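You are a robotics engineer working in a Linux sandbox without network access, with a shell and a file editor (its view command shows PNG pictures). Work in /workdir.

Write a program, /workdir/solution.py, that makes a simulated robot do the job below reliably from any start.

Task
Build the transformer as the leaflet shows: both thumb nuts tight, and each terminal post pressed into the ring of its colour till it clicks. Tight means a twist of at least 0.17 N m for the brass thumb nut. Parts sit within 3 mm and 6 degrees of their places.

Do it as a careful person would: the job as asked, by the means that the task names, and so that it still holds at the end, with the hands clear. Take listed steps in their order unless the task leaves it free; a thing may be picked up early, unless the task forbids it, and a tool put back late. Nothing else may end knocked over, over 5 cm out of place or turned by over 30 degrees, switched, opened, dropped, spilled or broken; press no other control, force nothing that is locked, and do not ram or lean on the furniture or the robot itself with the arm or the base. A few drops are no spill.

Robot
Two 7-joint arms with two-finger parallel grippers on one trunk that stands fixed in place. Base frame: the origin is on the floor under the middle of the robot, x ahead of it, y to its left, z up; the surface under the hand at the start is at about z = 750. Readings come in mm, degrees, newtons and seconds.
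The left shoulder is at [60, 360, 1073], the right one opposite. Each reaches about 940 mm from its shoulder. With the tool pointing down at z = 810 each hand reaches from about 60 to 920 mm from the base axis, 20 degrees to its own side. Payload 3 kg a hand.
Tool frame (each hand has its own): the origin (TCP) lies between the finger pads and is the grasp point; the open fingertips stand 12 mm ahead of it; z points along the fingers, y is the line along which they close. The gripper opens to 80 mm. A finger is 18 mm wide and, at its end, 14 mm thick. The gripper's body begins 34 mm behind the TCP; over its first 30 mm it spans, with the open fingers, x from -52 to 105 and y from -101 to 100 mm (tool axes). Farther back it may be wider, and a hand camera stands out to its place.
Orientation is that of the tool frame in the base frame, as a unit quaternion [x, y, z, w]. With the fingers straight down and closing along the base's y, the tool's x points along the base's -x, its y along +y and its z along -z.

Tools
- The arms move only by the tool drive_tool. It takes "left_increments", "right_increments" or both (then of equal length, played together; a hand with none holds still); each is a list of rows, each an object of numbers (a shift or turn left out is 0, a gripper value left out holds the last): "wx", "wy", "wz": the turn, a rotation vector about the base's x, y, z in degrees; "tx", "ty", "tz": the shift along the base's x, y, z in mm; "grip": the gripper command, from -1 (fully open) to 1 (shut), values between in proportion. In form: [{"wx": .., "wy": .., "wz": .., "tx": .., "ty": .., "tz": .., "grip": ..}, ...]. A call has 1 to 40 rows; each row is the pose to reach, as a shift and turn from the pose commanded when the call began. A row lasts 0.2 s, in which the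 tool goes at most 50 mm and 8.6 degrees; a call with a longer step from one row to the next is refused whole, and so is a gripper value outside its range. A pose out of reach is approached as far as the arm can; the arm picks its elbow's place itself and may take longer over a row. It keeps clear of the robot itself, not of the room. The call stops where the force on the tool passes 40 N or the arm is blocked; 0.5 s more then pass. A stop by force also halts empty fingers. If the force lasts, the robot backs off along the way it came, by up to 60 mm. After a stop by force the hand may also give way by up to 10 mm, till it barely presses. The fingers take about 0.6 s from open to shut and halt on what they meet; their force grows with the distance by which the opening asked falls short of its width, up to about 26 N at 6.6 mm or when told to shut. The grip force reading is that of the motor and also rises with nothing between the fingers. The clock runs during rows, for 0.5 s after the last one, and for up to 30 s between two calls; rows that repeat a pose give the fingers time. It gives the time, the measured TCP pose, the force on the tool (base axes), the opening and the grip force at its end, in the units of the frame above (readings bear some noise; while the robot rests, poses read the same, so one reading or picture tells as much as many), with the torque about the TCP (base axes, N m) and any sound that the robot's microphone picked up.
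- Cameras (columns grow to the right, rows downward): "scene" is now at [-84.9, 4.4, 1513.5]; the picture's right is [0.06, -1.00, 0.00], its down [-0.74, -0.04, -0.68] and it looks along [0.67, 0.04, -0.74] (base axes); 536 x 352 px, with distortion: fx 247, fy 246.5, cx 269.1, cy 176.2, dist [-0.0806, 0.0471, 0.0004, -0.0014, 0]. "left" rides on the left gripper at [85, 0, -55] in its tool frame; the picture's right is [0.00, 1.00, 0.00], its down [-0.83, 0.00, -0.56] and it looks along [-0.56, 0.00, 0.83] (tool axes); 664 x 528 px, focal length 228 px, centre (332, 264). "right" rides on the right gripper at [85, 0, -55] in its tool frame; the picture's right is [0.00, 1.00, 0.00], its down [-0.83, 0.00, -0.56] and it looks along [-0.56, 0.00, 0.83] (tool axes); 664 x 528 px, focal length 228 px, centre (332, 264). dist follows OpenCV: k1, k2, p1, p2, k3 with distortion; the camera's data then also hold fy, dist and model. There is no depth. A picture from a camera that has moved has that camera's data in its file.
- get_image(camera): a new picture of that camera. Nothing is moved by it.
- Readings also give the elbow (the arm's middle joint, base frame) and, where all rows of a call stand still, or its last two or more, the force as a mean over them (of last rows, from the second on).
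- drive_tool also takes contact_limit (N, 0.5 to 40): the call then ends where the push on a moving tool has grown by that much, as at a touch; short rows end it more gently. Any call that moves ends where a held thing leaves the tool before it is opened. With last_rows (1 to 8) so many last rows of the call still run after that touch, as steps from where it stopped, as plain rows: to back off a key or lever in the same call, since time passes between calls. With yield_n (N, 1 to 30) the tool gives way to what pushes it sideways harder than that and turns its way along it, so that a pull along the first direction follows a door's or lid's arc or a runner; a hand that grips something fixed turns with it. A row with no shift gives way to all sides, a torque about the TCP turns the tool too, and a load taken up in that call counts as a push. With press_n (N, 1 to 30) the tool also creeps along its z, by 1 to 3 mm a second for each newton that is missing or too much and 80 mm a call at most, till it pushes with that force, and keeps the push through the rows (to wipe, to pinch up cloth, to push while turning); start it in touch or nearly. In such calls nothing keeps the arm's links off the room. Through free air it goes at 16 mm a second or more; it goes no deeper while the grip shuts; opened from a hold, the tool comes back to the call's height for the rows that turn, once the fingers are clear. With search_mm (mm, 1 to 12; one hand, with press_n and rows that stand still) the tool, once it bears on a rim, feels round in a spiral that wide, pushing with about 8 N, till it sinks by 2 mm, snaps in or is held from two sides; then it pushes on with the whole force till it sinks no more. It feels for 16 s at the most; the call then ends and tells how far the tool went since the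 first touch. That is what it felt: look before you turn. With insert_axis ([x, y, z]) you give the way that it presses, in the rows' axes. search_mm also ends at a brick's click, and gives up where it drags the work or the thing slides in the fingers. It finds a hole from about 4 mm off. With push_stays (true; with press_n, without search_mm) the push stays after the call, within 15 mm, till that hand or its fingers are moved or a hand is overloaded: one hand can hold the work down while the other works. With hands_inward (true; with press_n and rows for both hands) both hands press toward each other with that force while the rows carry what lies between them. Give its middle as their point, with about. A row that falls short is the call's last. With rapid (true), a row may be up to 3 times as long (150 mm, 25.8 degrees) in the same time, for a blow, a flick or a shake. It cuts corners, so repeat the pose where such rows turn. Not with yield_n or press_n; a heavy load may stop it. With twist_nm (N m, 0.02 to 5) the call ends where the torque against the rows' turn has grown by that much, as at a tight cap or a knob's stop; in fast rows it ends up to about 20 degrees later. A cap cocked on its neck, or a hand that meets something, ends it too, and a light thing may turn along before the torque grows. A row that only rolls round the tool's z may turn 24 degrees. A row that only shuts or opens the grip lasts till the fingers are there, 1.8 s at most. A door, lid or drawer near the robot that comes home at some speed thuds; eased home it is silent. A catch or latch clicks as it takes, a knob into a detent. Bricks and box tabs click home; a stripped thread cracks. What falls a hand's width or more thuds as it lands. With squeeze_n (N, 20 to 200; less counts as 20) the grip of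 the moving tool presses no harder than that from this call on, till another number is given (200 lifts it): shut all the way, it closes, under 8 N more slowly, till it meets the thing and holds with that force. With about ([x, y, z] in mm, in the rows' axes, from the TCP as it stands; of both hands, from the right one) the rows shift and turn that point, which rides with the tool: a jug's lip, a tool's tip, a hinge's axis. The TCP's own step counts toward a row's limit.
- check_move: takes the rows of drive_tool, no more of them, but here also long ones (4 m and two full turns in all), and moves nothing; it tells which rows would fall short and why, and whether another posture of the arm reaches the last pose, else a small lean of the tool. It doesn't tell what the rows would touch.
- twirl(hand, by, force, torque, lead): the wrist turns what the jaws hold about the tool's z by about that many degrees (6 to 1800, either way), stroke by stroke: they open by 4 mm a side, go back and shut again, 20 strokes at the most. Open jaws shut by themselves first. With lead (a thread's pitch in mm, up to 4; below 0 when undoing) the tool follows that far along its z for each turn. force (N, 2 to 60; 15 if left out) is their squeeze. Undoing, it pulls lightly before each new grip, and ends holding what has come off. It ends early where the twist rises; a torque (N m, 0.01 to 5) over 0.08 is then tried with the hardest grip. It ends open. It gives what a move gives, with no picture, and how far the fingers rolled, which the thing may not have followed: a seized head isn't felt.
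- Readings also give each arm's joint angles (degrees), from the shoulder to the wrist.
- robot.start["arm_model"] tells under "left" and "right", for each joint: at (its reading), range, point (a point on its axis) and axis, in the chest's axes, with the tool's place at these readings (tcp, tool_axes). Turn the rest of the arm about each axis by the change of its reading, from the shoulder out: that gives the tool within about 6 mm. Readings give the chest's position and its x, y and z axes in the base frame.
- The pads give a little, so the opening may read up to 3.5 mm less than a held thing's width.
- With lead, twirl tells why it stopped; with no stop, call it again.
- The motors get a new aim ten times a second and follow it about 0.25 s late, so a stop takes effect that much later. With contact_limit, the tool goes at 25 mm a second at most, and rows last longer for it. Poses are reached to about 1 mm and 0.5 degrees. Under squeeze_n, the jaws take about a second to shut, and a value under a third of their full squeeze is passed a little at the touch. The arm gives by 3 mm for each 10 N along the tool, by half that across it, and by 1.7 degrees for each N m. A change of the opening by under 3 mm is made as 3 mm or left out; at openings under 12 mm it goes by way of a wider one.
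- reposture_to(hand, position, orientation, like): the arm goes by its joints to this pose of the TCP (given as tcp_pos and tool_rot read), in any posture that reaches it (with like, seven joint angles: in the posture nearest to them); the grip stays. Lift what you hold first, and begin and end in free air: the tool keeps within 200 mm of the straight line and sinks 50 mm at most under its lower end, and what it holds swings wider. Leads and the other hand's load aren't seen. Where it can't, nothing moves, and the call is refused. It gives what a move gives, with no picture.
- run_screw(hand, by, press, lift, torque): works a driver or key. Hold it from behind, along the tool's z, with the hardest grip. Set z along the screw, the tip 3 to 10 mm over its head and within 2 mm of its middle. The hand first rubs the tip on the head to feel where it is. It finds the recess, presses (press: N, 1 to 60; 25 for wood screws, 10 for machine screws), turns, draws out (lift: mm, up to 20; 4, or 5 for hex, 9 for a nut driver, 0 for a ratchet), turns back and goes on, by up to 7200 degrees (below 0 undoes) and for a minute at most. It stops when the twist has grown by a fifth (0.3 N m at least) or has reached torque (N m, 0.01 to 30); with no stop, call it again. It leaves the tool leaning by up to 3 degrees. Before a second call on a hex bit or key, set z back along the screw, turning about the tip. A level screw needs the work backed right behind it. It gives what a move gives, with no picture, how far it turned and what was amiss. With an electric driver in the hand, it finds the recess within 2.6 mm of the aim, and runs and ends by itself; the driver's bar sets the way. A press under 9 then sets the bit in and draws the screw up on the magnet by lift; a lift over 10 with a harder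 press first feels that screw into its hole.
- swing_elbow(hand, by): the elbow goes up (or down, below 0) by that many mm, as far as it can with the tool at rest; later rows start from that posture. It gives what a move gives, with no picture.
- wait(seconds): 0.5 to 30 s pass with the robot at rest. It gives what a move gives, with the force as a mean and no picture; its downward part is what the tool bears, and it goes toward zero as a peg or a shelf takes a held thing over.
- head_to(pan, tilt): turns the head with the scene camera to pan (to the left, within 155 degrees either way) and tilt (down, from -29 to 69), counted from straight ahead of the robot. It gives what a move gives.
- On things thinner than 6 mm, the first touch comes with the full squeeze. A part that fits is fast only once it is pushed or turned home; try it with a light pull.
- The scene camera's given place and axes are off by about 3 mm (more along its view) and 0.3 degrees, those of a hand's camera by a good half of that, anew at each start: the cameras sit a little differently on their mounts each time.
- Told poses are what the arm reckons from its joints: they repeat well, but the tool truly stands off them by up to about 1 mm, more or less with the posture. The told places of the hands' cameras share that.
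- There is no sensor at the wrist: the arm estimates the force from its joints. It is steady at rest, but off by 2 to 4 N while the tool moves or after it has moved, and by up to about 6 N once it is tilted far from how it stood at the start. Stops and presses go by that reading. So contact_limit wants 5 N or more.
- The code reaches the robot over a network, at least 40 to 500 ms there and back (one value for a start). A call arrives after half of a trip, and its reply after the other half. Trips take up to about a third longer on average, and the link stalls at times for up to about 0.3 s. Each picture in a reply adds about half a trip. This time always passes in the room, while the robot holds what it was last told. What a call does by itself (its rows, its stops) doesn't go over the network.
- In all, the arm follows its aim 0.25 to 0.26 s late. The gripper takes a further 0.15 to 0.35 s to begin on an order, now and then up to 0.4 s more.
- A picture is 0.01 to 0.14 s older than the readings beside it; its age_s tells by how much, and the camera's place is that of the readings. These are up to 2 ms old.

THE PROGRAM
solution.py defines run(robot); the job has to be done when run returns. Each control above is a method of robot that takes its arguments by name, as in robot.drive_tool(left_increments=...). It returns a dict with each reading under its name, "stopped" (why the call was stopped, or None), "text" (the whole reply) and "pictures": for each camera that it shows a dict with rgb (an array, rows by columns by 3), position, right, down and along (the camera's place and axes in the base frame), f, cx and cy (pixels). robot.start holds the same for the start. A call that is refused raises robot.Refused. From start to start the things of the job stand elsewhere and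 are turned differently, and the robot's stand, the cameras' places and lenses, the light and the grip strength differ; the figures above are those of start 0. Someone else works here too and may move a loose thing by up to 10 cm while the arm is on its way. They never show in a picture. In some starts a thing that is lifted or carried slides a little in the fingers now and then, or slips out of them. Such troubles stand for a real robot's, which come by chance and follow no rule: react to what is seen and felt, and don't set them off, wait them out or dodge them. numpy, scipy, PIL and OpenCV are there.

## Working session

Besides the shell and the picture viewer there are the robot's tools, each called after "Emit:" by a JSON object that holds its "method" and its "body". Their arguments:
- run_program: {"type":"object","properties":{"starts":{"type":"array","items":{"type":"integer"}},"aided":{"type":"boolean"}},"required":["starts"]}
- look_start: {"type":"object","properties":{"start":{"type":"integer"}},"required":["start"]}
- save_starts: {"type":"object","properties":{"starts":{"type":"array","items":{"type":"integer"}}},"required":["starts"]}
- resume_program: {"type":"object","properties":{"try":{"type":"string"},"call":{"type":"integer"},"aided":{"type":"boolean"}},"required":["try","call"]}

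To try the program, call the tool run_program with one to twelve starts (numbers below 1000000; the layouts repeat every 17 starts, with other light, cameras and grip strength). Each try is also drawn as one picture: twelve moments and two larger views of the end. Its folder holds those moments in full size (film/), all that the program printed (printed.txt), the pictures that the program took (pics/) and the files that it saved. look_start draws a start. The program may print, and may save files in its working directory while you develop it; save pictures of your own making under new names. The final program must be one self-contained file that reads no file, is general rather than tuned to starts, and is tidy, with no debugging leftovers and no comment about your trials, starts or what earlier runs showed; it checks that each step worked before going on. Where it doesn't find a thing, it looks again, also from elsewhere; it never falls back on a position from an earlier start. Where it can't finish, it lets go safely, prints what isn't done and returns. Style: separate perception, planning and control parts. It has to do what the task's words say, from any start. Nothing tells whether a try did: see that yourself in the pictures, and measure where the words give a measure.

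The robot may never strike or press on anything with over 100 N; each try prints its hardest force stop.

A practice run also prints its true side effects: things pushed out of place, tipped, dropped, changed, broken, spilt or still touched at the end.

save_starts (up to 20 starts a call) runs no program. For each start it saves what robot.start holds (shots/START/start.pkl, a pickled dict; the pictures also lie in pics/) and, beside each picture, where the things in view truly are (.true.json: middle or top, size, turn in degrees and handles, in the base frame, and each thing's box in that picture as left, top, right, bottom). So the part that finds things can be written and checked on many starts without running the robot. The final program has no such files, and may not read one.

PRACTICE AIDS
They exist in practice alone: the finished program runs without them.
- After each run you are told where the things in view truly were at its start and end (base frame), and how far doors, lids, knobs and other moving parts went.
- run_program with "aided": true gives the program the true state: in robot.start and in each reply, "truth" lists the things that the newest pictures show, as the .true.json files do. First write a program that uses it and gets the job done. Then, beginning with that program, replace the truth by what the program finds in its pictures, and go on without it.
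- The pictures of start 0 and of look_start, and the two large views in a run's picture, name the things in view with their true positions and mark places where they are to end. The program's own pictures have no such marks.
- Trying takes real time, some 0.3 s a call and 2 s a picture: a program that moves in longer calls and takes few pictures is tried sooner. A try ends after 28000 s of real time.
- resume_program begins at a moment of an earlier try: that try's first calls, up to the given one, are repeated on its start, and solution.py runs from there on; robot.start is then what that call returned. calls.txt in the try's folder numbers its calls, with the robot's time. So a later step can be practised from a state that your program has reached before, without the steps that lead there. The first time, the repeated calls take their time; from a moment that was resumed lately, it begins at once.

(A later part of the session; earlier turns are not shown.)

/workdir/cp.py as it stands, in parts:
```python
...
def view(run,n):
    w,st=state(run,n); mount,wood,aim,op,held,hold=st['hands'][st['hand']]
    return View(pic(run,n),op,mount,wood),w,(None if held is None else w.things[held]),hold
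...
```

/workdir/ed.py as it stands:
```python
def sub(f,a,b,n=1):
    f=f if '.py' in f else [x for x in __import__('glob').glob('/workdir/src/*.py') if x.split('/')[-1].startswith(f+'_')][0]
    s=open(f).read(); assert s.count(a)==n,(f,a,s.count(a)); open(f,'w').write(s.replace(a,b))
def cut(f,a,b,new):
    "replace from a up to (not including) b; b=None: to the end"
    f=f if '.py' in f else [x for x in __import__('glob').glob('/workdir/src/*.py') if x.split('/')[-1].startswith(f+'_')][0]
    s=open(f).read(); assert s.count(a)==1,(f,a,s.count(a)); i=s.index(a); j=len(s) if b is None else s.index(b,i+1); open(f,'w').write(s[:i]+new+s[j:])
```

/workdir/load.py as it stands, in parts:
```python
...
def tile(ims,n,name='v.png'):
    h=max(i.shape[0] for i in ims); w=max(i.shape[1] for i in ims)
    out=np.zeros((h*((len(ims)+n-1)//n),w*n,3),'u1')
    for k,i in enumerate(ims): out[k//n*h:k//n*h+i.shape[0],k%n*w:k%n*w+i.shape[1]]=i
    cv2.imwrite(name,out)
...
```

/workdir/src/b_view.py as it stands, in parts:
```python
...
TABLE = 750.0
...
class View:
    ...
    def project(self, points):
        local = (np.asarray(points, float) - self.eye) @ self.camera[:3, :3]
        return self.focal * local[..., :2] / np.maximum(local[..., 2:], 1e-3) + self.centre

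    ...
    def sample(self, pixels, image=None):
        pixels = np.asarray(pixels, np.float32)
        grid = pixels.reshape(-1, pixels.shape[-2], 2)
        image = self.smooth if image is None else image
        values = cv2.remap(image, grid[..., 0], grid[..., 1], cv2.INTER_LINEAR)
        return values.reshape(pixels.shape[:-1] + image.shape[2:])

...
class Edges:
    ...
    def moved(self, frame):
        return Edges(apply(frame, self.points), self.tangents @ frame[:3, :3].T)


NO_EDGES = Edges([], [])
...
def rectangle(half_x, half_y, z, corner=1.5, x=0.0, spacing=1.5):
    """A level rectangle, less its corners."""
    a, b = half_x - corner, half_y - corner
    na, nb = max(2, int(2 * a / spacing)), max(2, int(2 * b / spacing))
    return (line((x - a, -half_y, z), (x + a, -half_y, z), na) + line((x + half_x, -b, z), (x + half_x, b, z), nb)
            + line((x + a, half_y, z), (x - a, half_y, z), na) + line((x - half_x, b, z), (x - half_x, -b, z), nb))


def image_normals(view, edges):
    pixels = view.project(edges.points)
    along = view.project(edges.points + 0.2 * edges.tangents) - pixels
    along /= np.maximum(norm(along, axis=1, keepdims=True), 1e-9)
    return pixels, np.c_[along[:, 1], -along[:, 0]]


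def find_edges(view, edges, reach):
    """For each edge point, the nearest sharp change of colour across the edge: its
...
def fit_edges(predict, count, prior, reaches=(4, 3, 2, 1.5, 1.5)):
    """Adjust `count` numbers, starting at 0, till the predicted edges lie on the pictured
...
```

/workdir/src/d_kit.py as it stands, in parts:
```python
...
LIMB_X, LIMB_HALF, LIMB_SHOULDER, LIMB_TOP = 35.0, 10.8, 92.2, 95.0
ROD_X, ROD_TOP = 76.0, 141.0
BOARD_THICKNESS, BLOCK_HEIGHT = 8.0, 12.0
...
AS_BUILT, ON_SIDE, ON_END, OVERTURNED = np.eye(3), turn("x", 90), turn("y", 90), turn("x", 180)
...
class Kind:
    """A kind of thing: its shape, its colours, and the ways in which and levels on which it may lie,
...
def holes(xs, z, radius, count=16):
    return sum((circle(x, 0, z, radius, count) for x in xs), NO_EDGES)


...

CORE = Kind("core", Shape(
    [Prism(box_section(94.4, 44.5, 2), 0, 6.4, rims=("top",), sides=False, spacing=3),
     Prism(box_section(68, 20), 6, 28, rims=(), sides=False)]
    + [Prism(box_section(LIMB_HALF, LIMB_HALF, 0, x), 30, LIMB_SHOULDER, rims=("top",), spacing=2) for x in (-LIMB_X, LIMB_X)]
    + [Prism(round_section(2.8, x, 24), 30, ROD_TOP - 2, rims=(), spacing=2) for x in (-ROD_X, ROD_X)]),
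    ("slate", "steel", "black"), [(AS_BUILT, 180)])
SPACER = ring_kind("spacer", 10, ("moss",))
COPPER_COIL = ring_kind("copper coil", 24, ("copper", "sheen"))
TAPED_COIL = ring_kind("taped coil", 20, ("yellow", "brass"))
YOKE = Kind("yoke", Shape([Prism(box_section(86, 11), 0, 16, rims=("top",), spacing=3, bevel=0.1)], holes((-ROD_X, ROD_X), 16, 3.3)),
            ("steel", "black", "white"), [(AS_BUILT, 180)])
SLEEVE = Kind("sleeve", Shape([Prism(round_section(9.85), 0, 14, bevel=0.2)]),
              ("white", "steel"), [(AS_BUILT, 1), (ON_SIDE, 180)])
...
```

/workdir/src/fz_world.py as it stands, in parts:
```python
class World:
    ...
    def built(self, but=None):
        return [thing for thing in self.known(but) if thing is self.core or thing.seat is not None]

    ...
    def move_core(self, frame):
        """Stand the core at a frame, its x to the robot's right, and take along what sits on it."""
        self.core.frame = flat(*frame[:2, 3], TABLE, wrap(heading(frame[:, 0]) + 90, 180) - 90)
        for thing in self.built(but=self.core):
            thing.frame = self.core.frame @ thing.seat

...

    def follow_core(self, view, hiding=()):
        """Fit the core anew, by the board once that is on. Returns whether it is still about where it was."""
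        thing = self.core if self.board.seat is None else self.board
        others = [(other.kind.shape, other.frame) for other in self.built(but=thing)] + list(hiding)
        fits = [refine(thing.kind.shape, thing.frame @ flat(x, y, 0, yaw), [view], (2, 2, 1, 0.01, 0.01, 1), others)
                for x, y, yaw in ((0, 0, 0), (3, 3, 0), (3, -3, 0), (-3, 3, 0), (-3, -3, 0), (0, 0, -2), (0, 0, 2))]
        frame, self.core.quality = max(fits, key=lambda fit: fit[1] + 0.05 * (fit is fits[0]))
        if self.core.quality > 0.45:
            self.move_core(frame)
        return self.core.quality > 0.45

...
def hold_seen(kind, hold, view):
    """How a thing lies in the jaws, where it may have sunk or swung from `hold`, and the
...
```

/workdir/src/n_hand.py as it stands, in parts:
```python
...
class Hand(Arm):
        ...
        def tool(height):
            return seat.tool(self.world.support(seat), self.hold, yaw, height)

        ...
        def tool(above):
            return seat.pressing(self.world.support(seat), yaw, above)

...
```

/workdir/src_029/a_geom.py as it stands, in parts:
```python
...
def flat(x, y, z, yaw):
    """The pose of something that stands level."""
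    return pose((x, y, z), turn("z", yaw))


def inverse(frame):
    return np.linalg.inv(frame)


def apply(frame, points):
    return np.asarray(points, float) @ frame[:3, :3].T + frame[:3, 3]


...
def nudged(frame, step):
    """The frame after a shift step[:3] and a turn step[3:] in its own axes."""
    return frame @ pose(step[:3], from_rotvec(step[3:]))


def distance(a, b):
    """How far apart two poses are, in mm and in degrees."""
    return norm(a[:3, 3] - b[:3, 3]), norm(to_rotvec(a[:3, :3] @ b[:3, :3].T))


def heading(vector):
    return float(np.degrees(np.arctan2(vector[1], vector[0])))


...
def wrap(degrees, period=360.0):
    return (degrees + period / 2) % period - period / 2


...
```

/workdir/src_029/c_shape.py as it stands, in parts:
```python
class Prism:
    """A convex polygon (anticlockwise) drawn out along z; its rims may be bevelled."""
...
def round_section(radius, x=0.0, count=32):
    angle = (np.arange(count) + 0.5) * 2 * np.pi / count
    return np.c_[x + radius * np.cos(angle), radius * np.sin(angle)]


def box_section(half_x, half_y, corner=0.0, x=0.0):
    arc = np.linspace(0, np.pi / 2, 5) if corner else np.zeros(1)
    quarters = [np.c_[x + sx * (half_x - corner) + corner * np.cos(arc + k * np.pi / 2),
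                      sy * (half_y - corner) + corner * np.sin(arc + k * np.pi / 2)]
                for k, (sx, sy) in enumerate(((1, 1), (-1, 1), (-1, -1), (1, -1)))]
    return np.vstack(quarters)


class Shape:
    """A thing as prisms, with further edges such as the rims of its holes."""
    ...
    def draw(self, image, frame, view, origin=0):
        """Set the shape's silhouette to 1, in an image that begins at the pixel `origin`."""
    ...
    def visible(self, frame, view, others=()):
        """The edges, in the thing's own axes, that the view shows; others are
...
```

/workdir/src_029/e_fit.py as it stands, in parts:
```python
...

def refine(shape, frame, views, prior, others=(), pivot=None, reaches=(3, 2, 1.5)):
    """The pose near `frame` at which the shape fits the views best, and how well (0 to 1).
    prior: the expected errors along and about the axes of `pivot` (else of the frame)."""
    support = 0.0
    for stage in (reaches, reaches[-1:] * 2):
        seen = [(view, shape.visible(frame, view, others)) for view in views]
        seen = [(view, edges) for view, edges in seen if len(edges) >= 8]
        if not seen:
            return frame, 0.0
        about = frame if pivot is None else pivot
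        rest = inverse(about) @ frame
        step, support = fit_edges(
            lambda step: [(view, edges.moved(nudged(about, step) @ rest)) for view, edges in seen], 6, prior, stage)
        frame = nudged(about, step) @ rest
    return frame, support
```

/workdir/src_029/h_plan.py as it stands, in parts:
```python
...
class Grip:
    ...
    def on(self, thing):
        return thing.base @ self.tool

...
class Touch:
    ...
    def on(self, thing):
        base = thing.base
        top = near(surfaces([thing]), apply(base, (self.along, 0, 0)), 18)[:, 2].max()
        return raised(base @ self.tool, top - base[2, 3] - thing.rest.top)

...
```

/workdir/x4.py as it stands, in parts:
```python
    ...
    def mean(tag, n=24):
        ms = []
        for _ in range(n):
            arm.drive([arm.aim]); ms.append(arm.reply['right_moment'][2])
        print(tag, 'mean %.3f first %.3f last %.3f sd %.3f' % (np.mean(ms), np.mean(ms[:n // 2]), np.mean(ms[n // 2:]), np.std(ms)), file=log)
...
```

View /workdir/v.png

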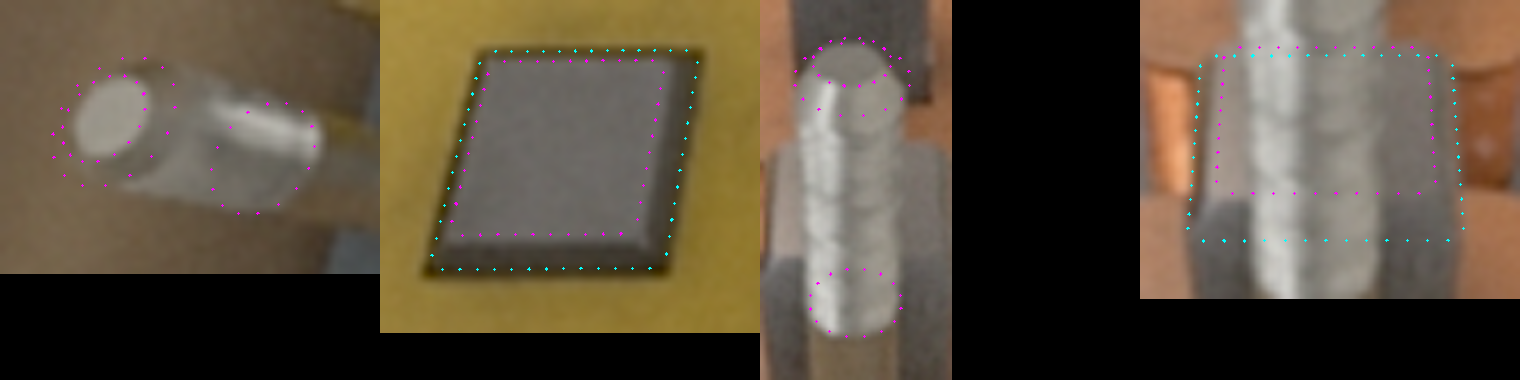

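```bash
cd /workdir && cat > bench.py <<'E'
"core-fit benchmark"
from cp import *
import multiprocessing as mp
def truth(start):
    d=json.load(open(f'shots/{start%17}/pics/000_scene.true.json')); t=[t for t in d['things'] if t['name']=='transformer core'][0]
    return flat(*t['centre'][:2],TABLE,wrap(t['yaw']+90,180)-90)
def cases(runs,board=False):
    out=[]
    for run in runs:
        L=open(f'runs/{run}/log.txt').read().split('\n'); S=pickle.load(open(f'runs/{run}/states.pkl','rb'))[0]; T=truth(int(run.split('start')[1]))
        for i,l in enumerate(L):
            m=re.match(r'  #(\d+) image',l)
            if m and (L[i+1].startswith(' core') or L[i+1].startswith(' hold') and L[i+2].startswith(' core')) and not L[i+2].startswith(' core False') :
                n=int(m.group(1)); st=S[n]
                if (st['things'][1][2] is not None)==board and norm(st['things'][0][0][:2,3]-T[:2,3])<7 and not (L[i+1].startswith(' core') and L[i+2].startswith(' core')): out.append((run,n))
    return out
def one(c):
    run,n=c; v,w,held,hold=view(run,n); T=truth(int(run.split('start')[1])); res=[]
    if held:
        hold=hold_seen(held.kind,hold,v)[0]
    hiding=[(held.kind.shape,v.tool@hold)] if held else []
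    rng=np.random.default_rng(n)
    for k in range(2):
        if k: w.move_core(T@flat(*rng.choice([-2.5,2.5],2),0,rng.choice([-1,1])))
        ok=w.follow_core(v,hiding); e=inverse(T)@w.core.frame
        res.append([e[0,3],e[1,3],heading(e[:,0]),w.core.quality])
    return (run,n,held.kind.name if held else '-',np.array(res))
RUNS=['030_start1700','030_start1705','030_start1709','030_start1711','030_start1715','030_start1716','027_start2','027_start13','026_start8','026_start14','025_start3','025_start4','025_start1','028_start0','027_start10']
def main(runs=RUNS,board=False,show=14):
    C=cases(runs,board); C=[c for c in C if not(c[0]=='030_start1716' and c[1]>420)]
    with mp.Pool(2) as p: R=p.map(one,C,chunksize=4)
    pickle.dump(R,open('bench.pkl','wb'))
    # centre each run on its median to take out rounding of the truth
    for run in runs:
        rr=[r for r in R if r[0]==run]
        if rr:
            m=np.median([r[3][0] for r in rr],axis=0); m[3]=0; m[:2]=np.clip(m[:2],-1,1)
            for r in rr: r[3][:]-=m
    A=np.array([r[3] for r in R]); bad=np.maximum(abs(A[...,0]),abs(A[...,1])+abs(A[...,2])*1.33)
    for k in range(2): print(len(R),'rms',np.sqrt((A[:,k,:3]**2).mean(0)),'q',A[:,k,3].mean().round(3),np.sort(A[:,k,3])[:4],'>2mm',(bad[:,k]>2).sum(),'>3mm',(bad[:,k]>3).sum())
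    print('start-dependent',(abs(A[:,0,:3]-A[:,1,:3]).max(1)>0.6).sum())
    for i in np.argsort(-bad.max(1))[:show]: print(R[i][:3],A[i,0],A[i,1])
if __name__=='__main__': main()
E
time OMP_NUM_THREADS=1 python3 bench.py
```

```text
182 rms [0.8  0.65 0.28] q 0.811 [0.52 0.58 0.62 0.63] >2mm 15 >3mm 10
182 rms [1.32 1.04 0.41] q 0.802 [0.42 0.5  0.53 0.57] >2mm 34 >3mm 24
start-dependent 42
('025_start1', 458, 'board') [ 0.05 -0.75  0.13  0.9 ] [-1.56  3.45  3.21  0.62]
('030_start1709', 266, 'yoke') [0.36 0.06 0.   0.66] [-0.02 -4.83 -0.85  0.65]
('025_start1', 201, 'yoke') [-0.43  0.83  0.49  0.81] [-0.5   4.88  0.63  0.85]
('028_start0', 272, 'board') [-1.06  2.44 -1.4   0.75] [-5.35 -4.25 -0.61  0.58]
('030_start1705', 294, 'board') [-0.   -2.15 -0.88  0.71] [-2.2   2.62 -1.91  0.7 ]
('030_start1700', 215, 'yoke') [0.54 2.34 2.03 0.58] [ 0.65 -0.61 -0.02  0.72]
('030_start1711', 245, 'yoke') [-0.18 -0.82 -0.08  0.63] [ 0.13 -4.76  0.06  0.62]
('028_start0', 150, 'spacer') [0.66 0.19 0.06 0.72] [4.78 0.31 0.15 0.81]
('030_start1711', 225, 'taped coil') [-0.14 -0.18  0.03  0.78] [ 4.72 -0.06  0.09  0.77]
('025_start1', 58, 'spacer') [ 0.23  0.12 -0.15  0.78] [ 4.69  0.09 -0.16  0.74]
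('027_start13', 364, 'board') [-1.22 -1.54  0.86  0.77] [-0.75 -4.31 -0.05  0.88]
('027_start10', 36, 'spacer') [-0.08  0.14 -0.07  0.72] [-4.24 -0.21 -0.19  0.67]
('027_start10', 185, 'spacer') [0.03 0.02 0.05 0.78] [-4.09  0.09  0.05  0.8 ]
('030_start1709', 315, 'board') [-1.14  0.   -0.04  0.75] [ 2.64  2.87 -0.83  0.42]
real	0m36.018s
user	1m8.271s
sys	0m1.443s
```

```bash
cd /workdir && python3 - <<'E'
from ed import *
cut('d','CORE = Kind("core"','SPACER =','''CORE = Kind("core", Shape(
    [Prism(box_section(94.4, 44.5, 2), 0, 6.4, sides=False, spacing=3),
     Prism(box_section(68, 20), 6, 28, rims=(), sides=False)]
    + [Prism(box_section(LIMB_HALF, LIMB_HALF, 0, x), 30, LIMB_SHOULDER, rims=("top",), spacing=2) for x in (-LIMB_X, LIMB_X)]
    + [Prism(round_section(2.8, x, 24), 30, ROD_TOP - 2, rims=(), spacing=3) for x in (-ROD_X, ROD_X)],
    rectangle(9.2, 9.2, LIMB_TOP, x=-LIMB_X, spacing=1) + rectangle(9.2, 9.2, LIMB_TOP, x=LIMB_X, spacing=1)
    + holes((-ROD_X, ROD_X), ROD_TOP, 1.8, 24) + holes((-ROD_X, ROD_X), THREAD_END, 2.9, 24)),
    ("slate", "steel", "black"), [(AS_BUILT, 180)])
''')
sub('d','ROD_X, ROD_TOP = 76.0, 141.0','ROD_X, ROD_TOP, THREAD_END = 76.0, 141.0, 123.0')
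E
time OMP_NUM_THREADS=1 python3 bench.py
```

```text
182 rms [0.85 0.53 0.21] q 0.753 [0.53 0.59 0.62 0.62] >2mm 10 >3mm 3
182 rms [1.26 0.66 0.31] q 0.731 [0.25 0.33 0.43 0.55] >2mm 24 >3mm 15
start-dependent 49
('025_start3', 366, 'sleeve') [0.35 1.25 0.35 0.84] [-1.67 -2.8  -1.33  0.43]
('025_start1', 58, 'spacer') [-0.   -0.01 -0.12  0.67] [ 4.34  0.06 -0.15  0.65]
('030_start1711', 173, 'spacer') [-0.01  0.26 -0.41  0.68] [ 3.9  -0.38  0.15  0.62]
('027_start10', 36, 'spacer') [0.55 0.13 0.07 0.53] [-3.89 -0.55 -0.25  0.61]
('030_start1711', 58, 'spacer') [ 0.01 -0.28  0.1   0.64] [ 3.69 -0.19  0.09  0.62]
('027_start10', 185, 'spacer') [ 0.23 -0.35  0.02  0.63] [-3.69 -0.28 -0.01  0.7 ]
('026_start14', 58, 'spacer') [-0.3  -0.38 -0.04  0.74] [ 3.64 -0.3   0.04  0.68]
('030_start1705', 165, 'spacer') [-0.7  -0.2  -0.13  0.7 ] [ 3.58 -0.29 -0.09  0.72]
('027_start2', 375, 'board') [-0.65 -0.13  0.88  0.89] [-0.62 -2.19  1.02  0.55]
('030_start1715', 257, 'board') [-0.74 -1.4   0.3   0.84] [ 3.5   2.02 -1.15  0.33]
('030_start1709', 225, 'yoke') [0.   0.33 0.   0.72] [-0.47 -1.57  1.42  0.68]
('027_start10', 333, '-') [0.32 1.28 0.24 0.82] [-3.4   1.3   0.21  0.74]
('030_start1709', 315, 'board') [-1.74 -0.36 -0.31  0.8 ] [ 2.26  2.37 -0.76  0.25]
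('027_start2', 36, 'spacer') [-0.43 -0.32  0.06  0.75] [-3.35 -0.17 -0.02  0.75]
real	0m37.964s
user	1m12.075s
sys	0m1.776s
```

```bash
cd /workdir && cat > t58.py <<'E'
from bench import *
def show(run,n,size=500):
    v,w,held,hold=view(run,n)
    if held: hold=hold_seen(held.kind,hold,v)[0]
    hiding=[(held.kind.shape,v.tool@hold)] if held else []
    thing=w.core if w.board.seat is None else w.board
    others=[(o.kind.shape,o.frame) for o in w.built(but=thing)]+hiding
    w.follow_core(v,hiding)
    f,q=refine(thing.kind.shape,thing.frame,[v],(2,2,1,.01,.01,1),others)
    e=thing.kind.shape.visible(f,v,others).moved(f); found,normals,trust=find_edges(v,e,1.5)
    ok=(trust>0.25)&(abs(np.sum((v.project(e.points)-found)*normals,axis=1))<0.8)
    print(run,n,f[:3,3],q)
    return draw(v,[e[~ok],e[ok]],size=size,pad=6)
if __name__=='__main__':
    tile([show(a.split(':')[0],int(a.split(':')[1]),760) for a in sys.argv[1:]],4)
E
python3 t58.py 025_start1:58 027_start10:36 030_start1711:173 027_start10:333
```

```text
025_start1 58 [747.67  70.83 749.21] 0.6564885496183206
027_start10 36 [702.89   5.98 751.91] 0.6393034825870647
030_start1711 173 [ 703.29 -122.45  749.28] 0.6257142857142857
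027_start10 333 [704.16   5.83 748.66] 0.7489177489177489
```

View /workdir/v.png

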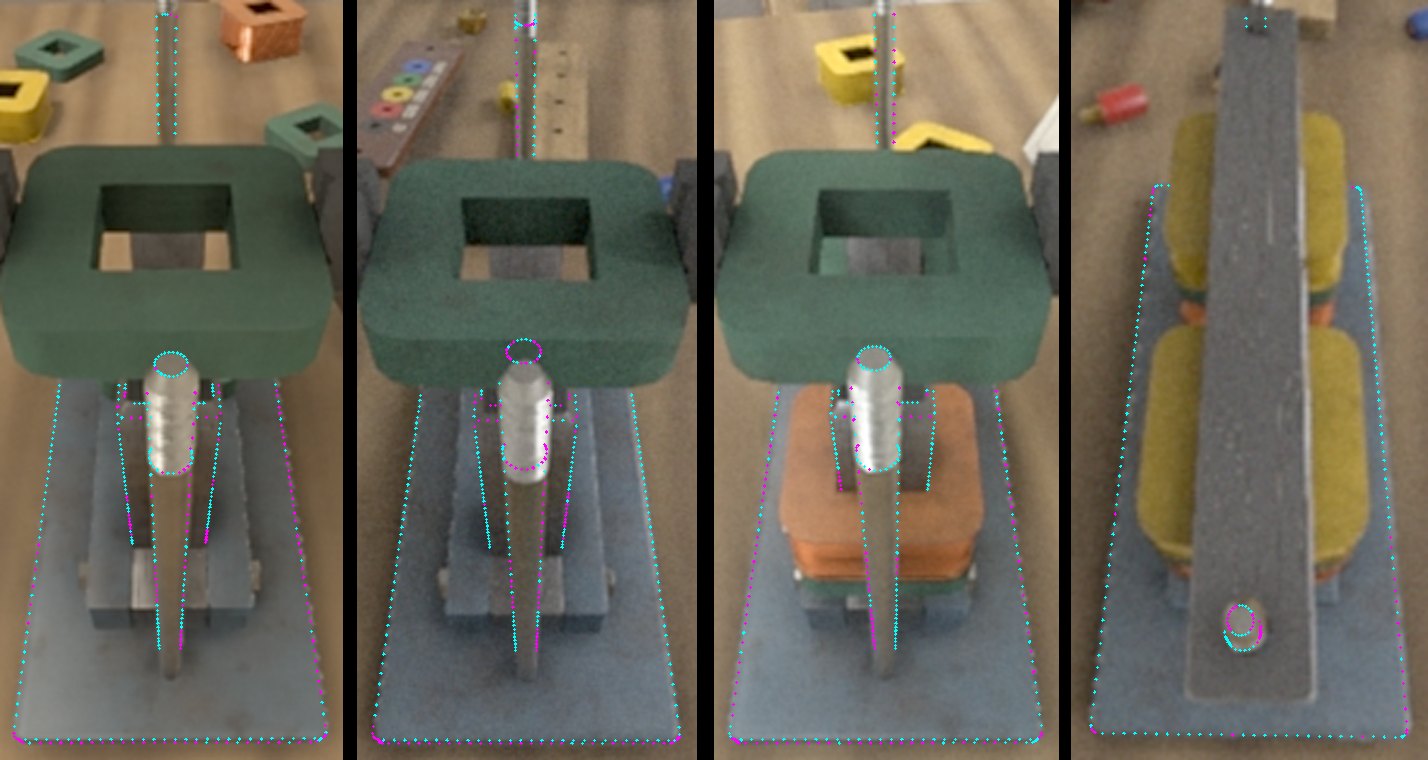

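```bash
cd /workdir && python3 - <<'E'
from ed import *
sub('e','''def refine(shape''','''def likely_poses(shape, frame, view, others, count=5):
    """The level poses within a few mm and degrees of a frame at which the shape's edges lie best on the view's."""
    edges = shape.visible(frame, view, others)
    if len(edges) < 8:
        return []
    shifts = np.arange(-6, 6.1, 0.75)
    offsets = np.array(list(itertools.product(shifts, shifts, [0], np.arange(-2.4, 2.5, 0.6))))
    turned = {yaw: apply(frame @ flat(0, 0, 0, yaw), edges.points) for yaw in set(offsets[:, 3])}
    pixels = view.project(np.array([turned[yaw] for yaw in offsets[:, 3]]) + (offsets[:, :3] @ frame[:3, :3].T)[:, None])
    across = image_normals(view, edges.moved(frame))[1]
    one, other = view.sample(pixels + across), view.sample(pixels - across)
    scores = np.minimum(norm(one - other, axis=2) / np.maximum(one.mean(axis=2), 30), 0.4).mean(axis=1)
    poses = []
    for _ in range(count):
        best = offsets[scores.argmax()]
        poses.append(frame @ flat(*best))
        scores[norm(offsets - best, axis=1) < 2] = 0
    return poses


def refine(shape''')
cut('fz','        fits = [refine(thing.kind.shape, thing.frame @ flat(x, y, 0, yaw)','        frame, self.core.quality','''        fits = [refine(thing.kind.shape, start, [view], (2, 2, 1, 0.01, 0.01, 1), others, reaches=(2, 1.5))
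                for start in [thing.frame] + likely_poses(thing.kind.shape, thing.frame, view, others)]
''')
sub('fz','frame, self.core.quality = max(fits, key=lambda fit: fit[1] + 0.05 * (fit is fits[0]))','frame, self.core.quality = max(fits, key=lambda fit: fit[1] + 0.02 * (fit is fits[0]))')
E
time OMP_NUM_THREADS=1 python3 bench.py
```

```text
182 rms [0.95 0.71 0.28] q 0.766 [0.63 0.64 0.64 0.65] >2mm 14 >3mm 8
182 rms [1.1  0.65 0.32] q 0.763 [0.6  0.64 0.64 0.65] >2mm 22 >3mm 12
start-dependent 27
('030_start1705', 325, 'board') [ 0.32 -3.45 -2.07  0.88] [ 0.35 -2.48 -1.32  0.88]
('025_start1', 201, 'yoke') [-0.54  5.05  0.71  0.85] [-0.45  0.85  0.54  0.87]
('027_start13', 364, 'board') [-0.96 -2.76  1.44  0.88] [-1.01 -3.17  1.92  0.88]
('027_start10', 420, 'board') [-0.25 -0.9   0.5   0.82] [-0.26 -2.48  1.8   0.81]
('025_start4', 166, 'spacer') [-0.17 -0.94  0.18  0.79] [ 4.14 -0.86  0.16  0.76]
('027_start10', 205, 'spacer') [ 3.91  0.36 -0.03  0.77] [ 3.95  0.36 -0.03  0.77]
('030_start1716', 342, 'copper coil') [3.8  0.29 0.03 0.7 ] [-0.34  0.34  0.04  0.7 ]
('027_start2', 137, 'spacer') [ 0.22 -0.4  -0.09  0.67] [-3.76 -0.3  -0.09  0.68]
('030_start1711', 118, 'copper coil') [-0.03 -0.14 -0.18  0.67] [ 3.74 -0.54  0.2   0.68]
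('030_start1705', 165, 'spacer') [ 3.57 -0.32 -0.11  0.72] [ 3.58 -0.36 -0.07  0.72]
('030_start1715', 257, 'board') [-0.66 -2.23  0.63  0.91] [-0.65 -2.45  0.82  0.88]
('030_start1705', 223, 'taped coil') [-0.84 -0.27 -0.13  0.65] [ 3.31 -0.38 -0.1   0.66]
('027_start10', 238, 'taped coil') [-3.25 -0.4  -0.01  0.71] [-3.14 -0.39 -0.02  0.75]
('027_start10', 185, 'spacer') [0.82 0.03 0.27 0.66] [-3.01 -0.02 -0.01  0.7 ]
real	0m49.175s
user	1m25.518s
sys	0m10.604s
```

```bash
cd /workdir && sed -i 's/,760) for a in sys.argv\[1:\]\],4)/,600) for a in sys.argv[1:]],3)/' t58.py && python3 t58.py 030_start1705:325 025_start1:201 027_start13:364
```

```text
030_start1705 325 [688.95 -35.   750.01] 0.8780487804878049
025_start1 201 [752.86  71.37 750.05] 0.8382352941176471
027_start13 364 [686.34  20.78 750.11] 0.9047619047619048
```

View /workdir/v.png

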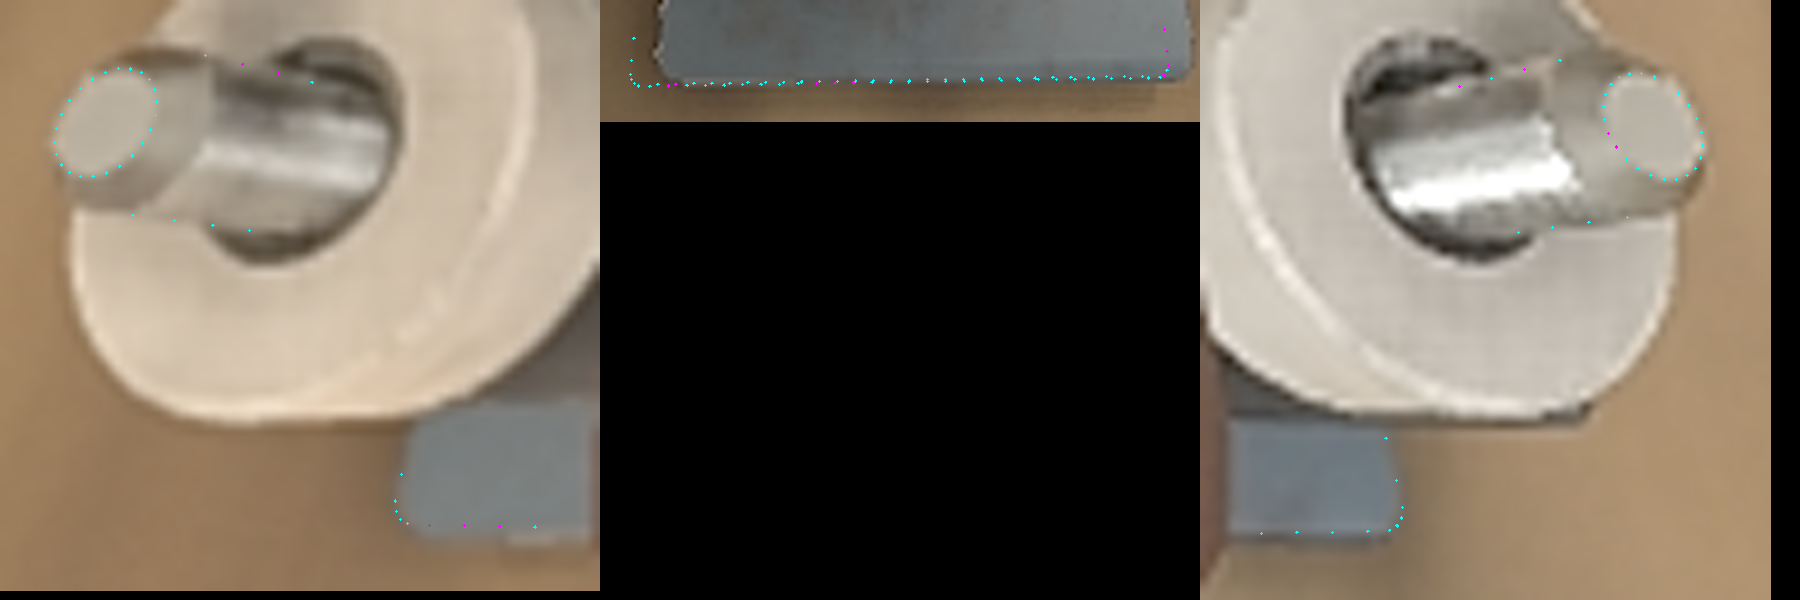

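```bash
cd /workdir && python3 - <<'E'
from ed import *
cut('e','def likely_poses','def refine(shape','''def likely_poses(edges, frame, view, count=4):
    """The level poses within a few mm and degrees of a frame at which these edges meet the most change of colour."""
    shifts = np.arange(-6, 6.1, 0.75)
    offsets = np.array(list(itertools.product(shifts, shifts, [0], np.arange(-2.4, 2.5, 0.6))))
    turned = {yaw: apply(frame @ flat(0, 0, 0, yaw), edges.points) for yaw in set(offsets[:, 3])}
    pixels = view.project(np.array([turned[yaw] for yaw in offsets[:, 3]]) + (offsets[:, :3] @ frame[:3, :3].T)[:, None])
    across = image_normals(view, edges.moved(frame))[1]
    one, other = view.sample(pixels + across), view.sample(pixels - across)
    scores = np.minimum(norm(one - other, axis=2) / np.maximum(one.mean(axis=2), 30), 0.4).mean(axis=1)
    for _ in range(count):
        best = offsets[scores.argmax()]
        scores[norm(offsets - best, axis=1) < 2] = 0
        yield frame @ flat(*best)


def fit_level(edges, frame, view):
    """The level pose near a frame at which these edges fit the view best, and how well (0 to 1)."""
    def fitted(start):
        step, support = fit_edges(lambda step: [(view, edges.moved(nudged(start, step)))], 6, (2, 2, 1, 0.01, 0.01, 0.5), (2, 1.5, 1.5, 1.5))
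        return nudged(start, step), support

    if len(edges) < 40:
        return frame, 0.0
    fits = map(fitted, [frame, *likely_poses(edges[::2], frame, view)])
    return max(fits, key=lambda fit: fit[1] - np.dot(distance(fit[0], frame), (0.005, 0.02)))


''')
cut('fz','    def follow_core','        if self.core.quality > 0.45:','''    def follow_core(self, view, hiding=()):
        """Fit the core anew with all that is on it, or by the board alone once that is on.
        Returns whether it is still about where it was."""
        edges = NO_EDGES
        for thing in self.built() if self.board.seat is None else [self.board]:
            others = [(other.kind.shape, other.frame) for other in self.built(but=thing)] + list(hiding)
            edges += thing.kind.shape.visible(thing.frame, view, others).moved(inverse(self.core.frame) @ thing.frame)
        frame, self.core.quality = fit_level(edges, self.core.frame, view)
''')
E
time OMP_NUM_THREADS=1 python3 bench.py
```

```text
182 rms [0.64 0.57 0.26] q 0.729 [0.59 0.59 0.59 0.59] >2mm 7 >3mm 1
182 rms [0.77 0.63 0.3 ] q 0.72 [0.57 0.58 0.59 0.61] >2mm 14 >3mm 2
start-dependent 19
('027_start10', 36, 'spacer') [ 0.07 -0.02 -0.22  0.64] [-3.98 -0.27 -0.27  0.63]
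('027_start10', 185, 'spacer') [ 0.31 -0.23  0.    0.59] [-3.64 -0.07 -0.1   0.62]
('030_start1705', 360, 'board') [-0.85 -2.5  -0.49  0.73] [-0.82 -2.34 -0.41  0.62]
('025_start4', 188, 'taped coil') [ 0.41  0.63 -0.08  0.73] [0.13 1.81 0.86 0.69]
('030_start1705', 187, 'taped coil') [0.79 0.86 0.21 0.65] [0.79 1.59 0.86 0.63]
('027_start10', 273, 'taped coil') [-0.04  1.34 -1.05  0.71] [-0.11  0.35 -0.28  0.66]
('030_start1716', 390, 'spacer') [ 2.65 -0.04  0.08  0.65] [ 2.66 -0.02  0.09  0.63]
('025_start4', 255, 'yoke') [0.51 1.46 0.23 0.91] [0.65 2.04 0.43 0.9 ]
('030_start1709', 164, 'taped coil') [0.71 1.33 0.93 0.71] [0.59 1.34 0.9  0.72]
('030_start1715', 116, 'spacer') [0.93 1.1  1.09 0.69] [0.81 1.08 1.06 0.69]
('025_start4', 135, 'spacer') [ 0.46  0.65 -0.04  0.74] [0.3  1.56 0.71 0.75]
('030_start1715', 76, 'copper coil') [1.   0.1  0.08 0.71] [0.96 1.15 0.94 0.74]
('030_start1709', 128, 'spacer') [0.26 1.21 0.87 0.64] [0.28 1.22 0.86 0.64]
('030_start1711', 173, 'spacer') [ 0.07 -1.16  0.86  0.67] [ 0.1  -1.13  0.83  0.65]
real	0m32.573s
user	0m57.138s
sys	0m6.500s
```

```bash
cd /workdir && python3 - <<'E'
from ed import *
sub('fz','''        for thing in self.built() if self.board.seat is None else [self.board]:''','''        for thing in [self.board] if self.board.seat is not None else [thing for thing in self.built() if thing.kind in (CORE, YOKE, SLEEVE)]:''')
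sub('bench.py','''    for i in np.argsort(-bad.max(1))[:show]''','''    for kind in sorted({r[2] for r in R}): k=[r[2]==kind for r in R]; print(kind,sum(k),np.sqrt((A[k][...,:3]**2).mean((0,1))),bad[k].max().round(1),A[k][...,3].min().round(2))
    bad[[r[2].endswith(('coil','spacer')) for r in R]]=0
    for i in np.argsort(-bad.max(1))[:show]''')
E
time OMP_NUM_THREADS=1 python3 bench.py
```

```text
182 rms [0.96 0.55 0.2 ] q 0.746 [0.61 0.63 0.63 0.63] >2mm 13 >3mm 6
182 rms [1.06 0.58 0.21] q 0.741 [0.52 0.52 0.6  0.6 ] >2mm 17 >3mm 8
start-dependent 29
- 7 [0.94 0.18 0.14] 3.0 0.6
board 15 [0.73 1.18 0.36] 3.4 0.52
copper coil 32 [1.19 0.38 0.12] 4.0 0.65
sleeve 26 [0.65 0.61 0.19] 1.9 0.64
spacer 59 [1.08 0.41 0.17] 3.9 0.63
taped coil 28 [1.23 0.43 0.09] 4.3 0.62
yoke 15 [0.44 0.69 0.38] 2.6 0.65
('030_start1705', 360, 'board') [-0.73 -2.56 -0.59  0.67] [-0.7  -2.53 -0.62  0.52]
('030_start1716', 401, '-') [2.98 0.16 0.22 0.66] [1.42 0.14 0.27 0.66]
('030_start1711', 308, 'board') [-0.18 -1.54  0.64  0.63] [-0.24 -1.67  0.77  0.52]
('025_start4', 255, 'yoke') [0.41 1.45 0.25 0.91] [0.55 2.03 0.45 0.9 ]
('030_start1709', 225, 'yoke') [ 0.11  0.4  -0.03  0.73] [0.08 1.34 0.87 0.69]
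('030_start1705', 294, 'board') [-0.34 -1.69  0.44  0.7 ] [-0.44 -1.54  0.46  0.64]
('027_start10', 315, 'yoke') [0.   0.67 0.93 0.74] [-0.02  0.77  1.09  0.74]
('030_start1709', 300, 'sleeve') [-1.91 -0.35  0.15  0.76] [-1.93 -0.59  0.39  0.77]
('030_start1709', 315, 'board') [-1.59 -1.33  0.27  0.77] [-1.57 -1.48  0.29  0.79]
('030_start1705', 325, 'board') [ 0.38 -1.23 -0.48  0.66] [ 0.38 -1.02 -0.34  0.66]
('027_start2', 375, 'board') [-0.01 -1.35 -0.08  0.63] [-0.67 -1.62 -0.12  0.68]
('027_start13', 364, 'board') [-1.66 -0.72 -0.01  0.73] [-1.75 -0.87 -0.04  0.75]
('025_start3', 366, 'sleeve') [-0.22  1.34  0.22  0.76] [-0.12  1.29  0.13  0.81]
('025_start1', 201, 'yoke') [-0.67  0.8   0.53  0.81] [-0.54  0.91  0.27  0.86]
real	0m27.228s
user	0m48.275s
sys	0m4.611s
```

```bash
cd /workdir && ./lg 030_start1705 150 | awk '/ADVANCE.*the board/{f=1} /ADVANCE.*nut/{f=0} f' | grep -v -E "rack|block|review|settled" | sed 's/  */ /g; s/stopped in row//; s/the force on the tool changed by as much as was asked/FORCE/' | head -48; python3 t58.py 030_start1705:294 030_start1705:360 030_start1709:225
```

```text
ADVANCE after #285 the board
TAKE right board [ 787.9 -259.4 762. ] -93.3 yaw0 l0.0 s0.0 r0.0 a0 g7 
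 follow board 121 True q0.89 [ 788.7 -259.7 762. ] -93.5 rest0
OVER x0 yaw0
 hold q0.70 [-0.3 0. 13.8] d[-0.4 0. -0.2] [-0. -0. -0.1]
 core True q0.71 [689.9 -34.8 750. ] -85.9
 height 134.0 (seat 125.0 entry 141.0)
 height 134.0 (seat 125.0 entry 141.0)
 height 132.6 (seat 125.0 entry 141.0)
 height 131.1 (seat 125.0 entry 141.0)
 hold q0.82 [ 0.6 -0. 12.5] d[ 0.9 -0. -1.3] [0.1 6.8 0.2]
TROUBLE the board sticks 6 mm above its seat
CLEAR [690.1 -36. 907.8]
DOWN [515. -25. 750.] 0.0
 #306 t467 r swing_elbow {'by': 200} [515.1 -25.1 794.5] F [-1. -1.6 -2.2] op 47.5 
 follow board 121 True q0.88 [514.3 -25. 750. ] -0.2 rest0
ADVANCE after #314 the board
TAKE left board [514.2 -25. 750. ] -0.1 yaw180 l0.0 s0.0 r0.0 a0 g7 
 follow board 121 True q0.88 [516.5 -25.8 750. ] -0.3 rest0
OVER x0 yaw0
 hold q0.71 [ 0.6 0. 14.3] d[0.1 0. 1.4] [-0.1 -0. -0.4]
 core True q0.71 [689.2 -34.9 750. ] -85.8
 #330 t510 l 10r {'contact_limit': 14.0} [689.4 -35.6 905. ] F [-0.6 -1.3 -1.4] op 47.5 STOP  10 (left hand): the force on the tool cha
 #331 t511 l 8r {'contact_limit': 14.0} [689.2 -35.6 905.1] F [-0.3 -0.3 -0.1] op 47.5 STOP  7 (left hand): the force on the tool chang
 height 140.8 (seat 125.0 entry 141.0)
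 #332 t515 l 2r {'press_n': 8, 'search_mm': 4} [690.8 -34.3 897.7] F [-0.1 -0.7 -1.5] op 47.5 STOP  2 (left hand): it sank and bears ag
 height 133.4 (seat 125.0 entry 141.0)
 height 133.4 (seat 125.0 entry 141.0)
 #333 t516 l 2r {'contact_limit': 14.0} [691.1 -34.4 897.7] F [-0.1 -1. -1.2] op 47.5 STOP  2 (left hand): the force on the tool chang
 #334 t518 l 2r {'contact_limit': 14.0} [691.5 -34.4 897.7] F [-0.3 -1.1 -0.9] op 47.5 STOP  2 (left hand): the force on the tool chang
 height 133.4 (seat 125.0 entry 141.0)
 #335 t519 l 2r {'contact_limit': 14.0} [691.6 -34.3 897.7] F [ 0.1 -1.2 -1. ] op 47.5 STOP  2 (left hand): the force on the tool chang
 #336 t520 l 2r {'contact_limit': 14.0} [691.7 -34.3 897.7] F [ 0.9 -1.7 -1.6] op 47.5 STOP  2 (left hand): the force on the tool chang
 height 133.4 (seat 125.0 entry 141.0)
 hold q0.86 [ 0.2 0.1 14.5] d[-0.4 0.1 0.2] [-0.1 -2.9 0.1]
TROUBLE the board sticks 8 mm above its seat
CLEAR [688.5 -35.4 909.3]
DOWN [515. -25. 750.] 45.0
 follow board 121 True q0.89 [514.9 -25.3 750. ] 45.2 rest0
ADVANCE after #351 the board
TAKE right board [512.4 -24.5 750. ] 45.2 yaw180 l0.0 s0.0 r0.0 a0 g7 
 follow board 121 True q0.86 [513.5 -24.7 750. ] 45.2 rest0
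OVER x0 yaw0
 hold q0.68 [-0.4 0.1 13.7] d[-0.6 0.1 0.4] [-0.1 0. 0. ]
 core True q0.71 [689.9 -33.9 750. ] -85.1
 height 133.4 (seat 125.0 entry 141.0)
 height 133.4 (seat 125.0 entry 141.0)
 height 124.5 (seat 125.0 entry 141.0)
030_start1705 294 [690.26 -34.41 751.65] 0.696078431372549
030_start1705 360 [691.11 -33.87 750.09] 0.7843137254901961
030_start1709 225 [647.39 -30.19 749.55] 0.696551724137931
```

View /workdir/v.png

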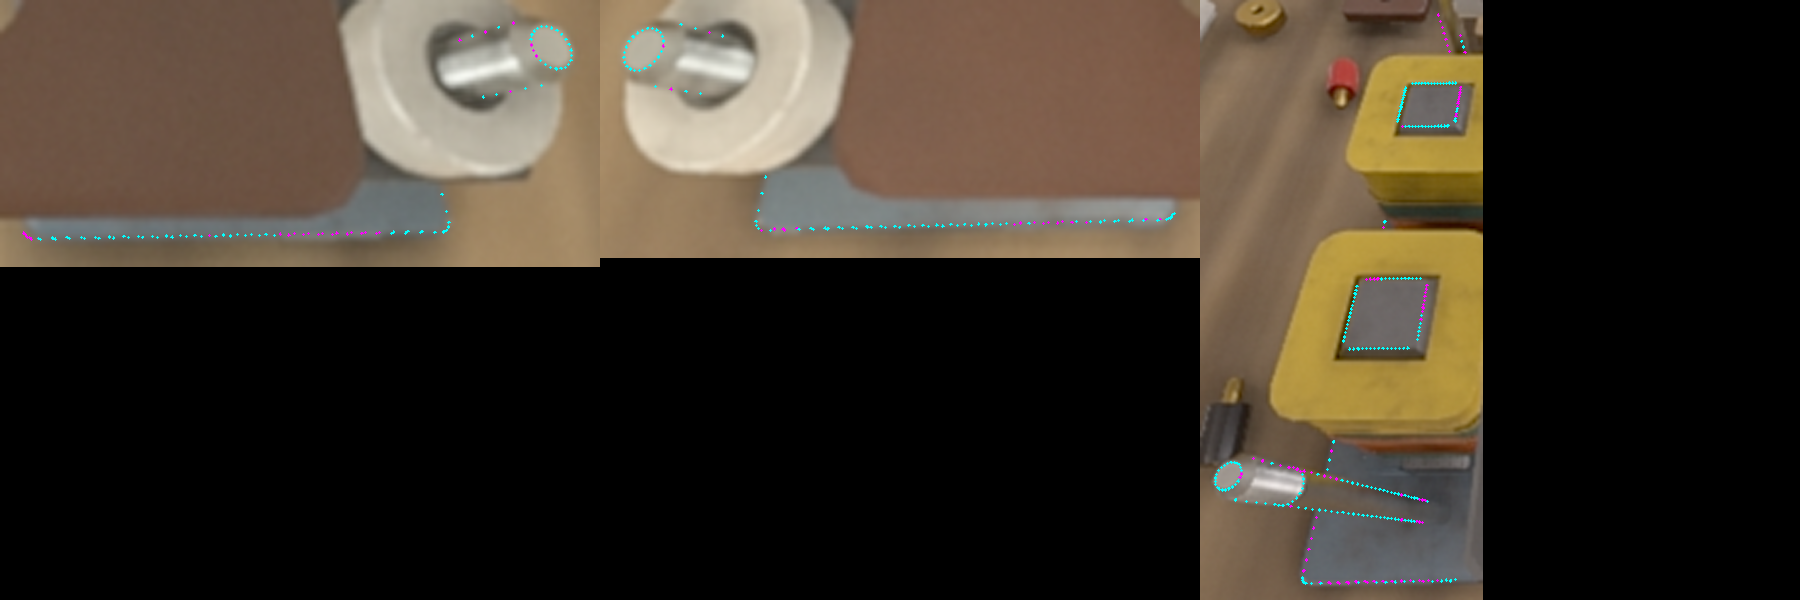

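```bash
cd /workdir && awk '/SURVEY core q0.58/{f=1} f' runs/030_start1700/log.txt | grep -v -E "image|rack|block|review" | head -42 | cut -c1-200 | sed 's/  */ /g'
```

```text
SURVEY core q0.58; yoke q0.53 missing []
TAKE right yoke [ 597.9 -566.1 756.3] -0.5 yaw180 l-30 s0 r0 a0 g7 
 #268 t456 r 13r [ 600.1 -566.4 827.2] F [-1.5 -1.1 -0.6] op 36.0 
 follow yoke 117 True q0.65 [ 618.3 -564.8 769.3] -0.1 rest0 TILTED1
ADVANCE after #269 the yoke
TAKE right yoke [ 618.3 -564.8 769.3] -0.1 yaw180 l0 s0 r0 a0 g7 
 #271 t462 r 6r [ 619.8 -564.3 838.1] F [-0.5 -0.4 -0.4] op 36.0 
 follow yoke 117 True q0.68 [ 703.2 -564.5 755. ] 0.1 rest0 TILTED5
ADVANCE after #272 the yoke
TAKE right yoke [ 703.2 -564.5 755. ] 0.1 yaw180 l0 s0 r0 a0 g7 
 #274 t468 r 5r [ 703.8 -564.8 823.9] F [-0.1 -0.3 -1. ] op 36.0 
 follow yoke 117 True q0.53 [ 702.6 -564.4 754.6] -0.2 rest0 TILTED5
 #276 t470 r 2r [ 702.9 -564.4 798.7] F [-0.3 0.1 0.8] op 36.0 
 #277 t472 r 6r {'contact_limit': 14.0} [ 703.4 -564.9 770.9] F [-0.6 0.2 4. ] op 36.0 
 #278 t473 r 1r [ 702.2 -563.6 772.7] F [-0.7 -1.1 -0.5] op 36.0 
 #279 t474 r 2r {'contact_limit': 14.0} [ 702.9 -564.4 770.5] F [-2.3 0.5 7.4] op 36.0 
 settled err [ 0.3 -0. 1.9] off [-0.6 0.4 -1.6]
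 #280 t475 r 1r [ 703. -564.5 770.4] F [-1.7 1.7 8.2] op 23.2 
DOWN [465. 75. 750.] 0.0
 #282 t481 r 23r [465.2 75.7 794.3] F [-1.5 -2.3 -0.3] op 23.2 
 #283 t483 r 6r {'contact_limit': 14.0} [465.1 74.3 770.2] F [ 0. -0.3 0.6] op 23.2 STOP stopped in row 6 (right hand): the force on the tool changed by as much as was asked
 #284 t484 r 2r {'contact_limit': 14.0} [464.8 75. 770.3] F [-0.8 -0.4 1.2] op 23.2 STOP stopped in row 2 (right hand): the force on the tool changed by as much as was asked
 #285 t486 r 1r [464.9 74.9 770.3] F [ 0. -0.3 0.3] op 36.4 
 #286 t487 r 4r [464.8 74.4 825.2] F [ 0.9 -0.8 0.5] op 36.4 
 follow yoke 117 False q0.53 [465. 75. 750.] 0.0 rest0
 follow yoke 220 False q0.53 [465. 75. 750.] 0.0 rest0
TROUBLE the yoke is not where it was
CLEAR [465. 75. 758.]
 #288 t489 r 1r [465. 74.5 825.1] F [ 1.2 -1.1 0.6] op 36.4 
 #289 t490 r 1r [465. 74.5 825. ] F [ 0.9 -1. 0.5] op 36.4 
 #290 t492 r 6r [464.9 74.4 880.2] F [ 0. -0.8 0.5] op 36.4 
 #292 t499 r 31r [ 469.8 -520.2 1070.2] F [-0.2 -0.3 0.4] op 36.4 
 #294 t504 l 22r [399.6 119.8 959.5] F [-0.3 -1. -1. ] op 80.0 
 #297 t507 l 6r [459.5 230.5 959.9] F [-0.9 -1.7 0.6] op 80.0 
 #300 t511 l 8r [459.4 9.9 959.9] F [ 2.6 -1.4 -0.2] op 80.0 
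ADVANCE after #301 the yoke
 #303 t518 l 27r [ 469.8 520. 1070. ] F [-0.6 -1.9 -1.1] op 80.0 
 #304 t520 l swing_elbow {'by': 200} [ 470. 519.8 1070.2] F [-2.4 -1.6 0.5] op 80.0 
 #305 t522 l 6r [459.3 309.7 979. ] F [ 0.1 -0.9 -0.3] op 80.0 
 #307 t524 l 7r [720.2 310.5 980.1] F [-1.4 -2.6 0.3] op 80.0 
 #309 t526 l 7r [699.5 40.3 979.7] F [-1.4 -2.3 0.1] op 80.0 
 #311 t529 l 6r [461.2 39.3 979.7] F [ 0.4 -1.1 1. ] op 80.0 
```

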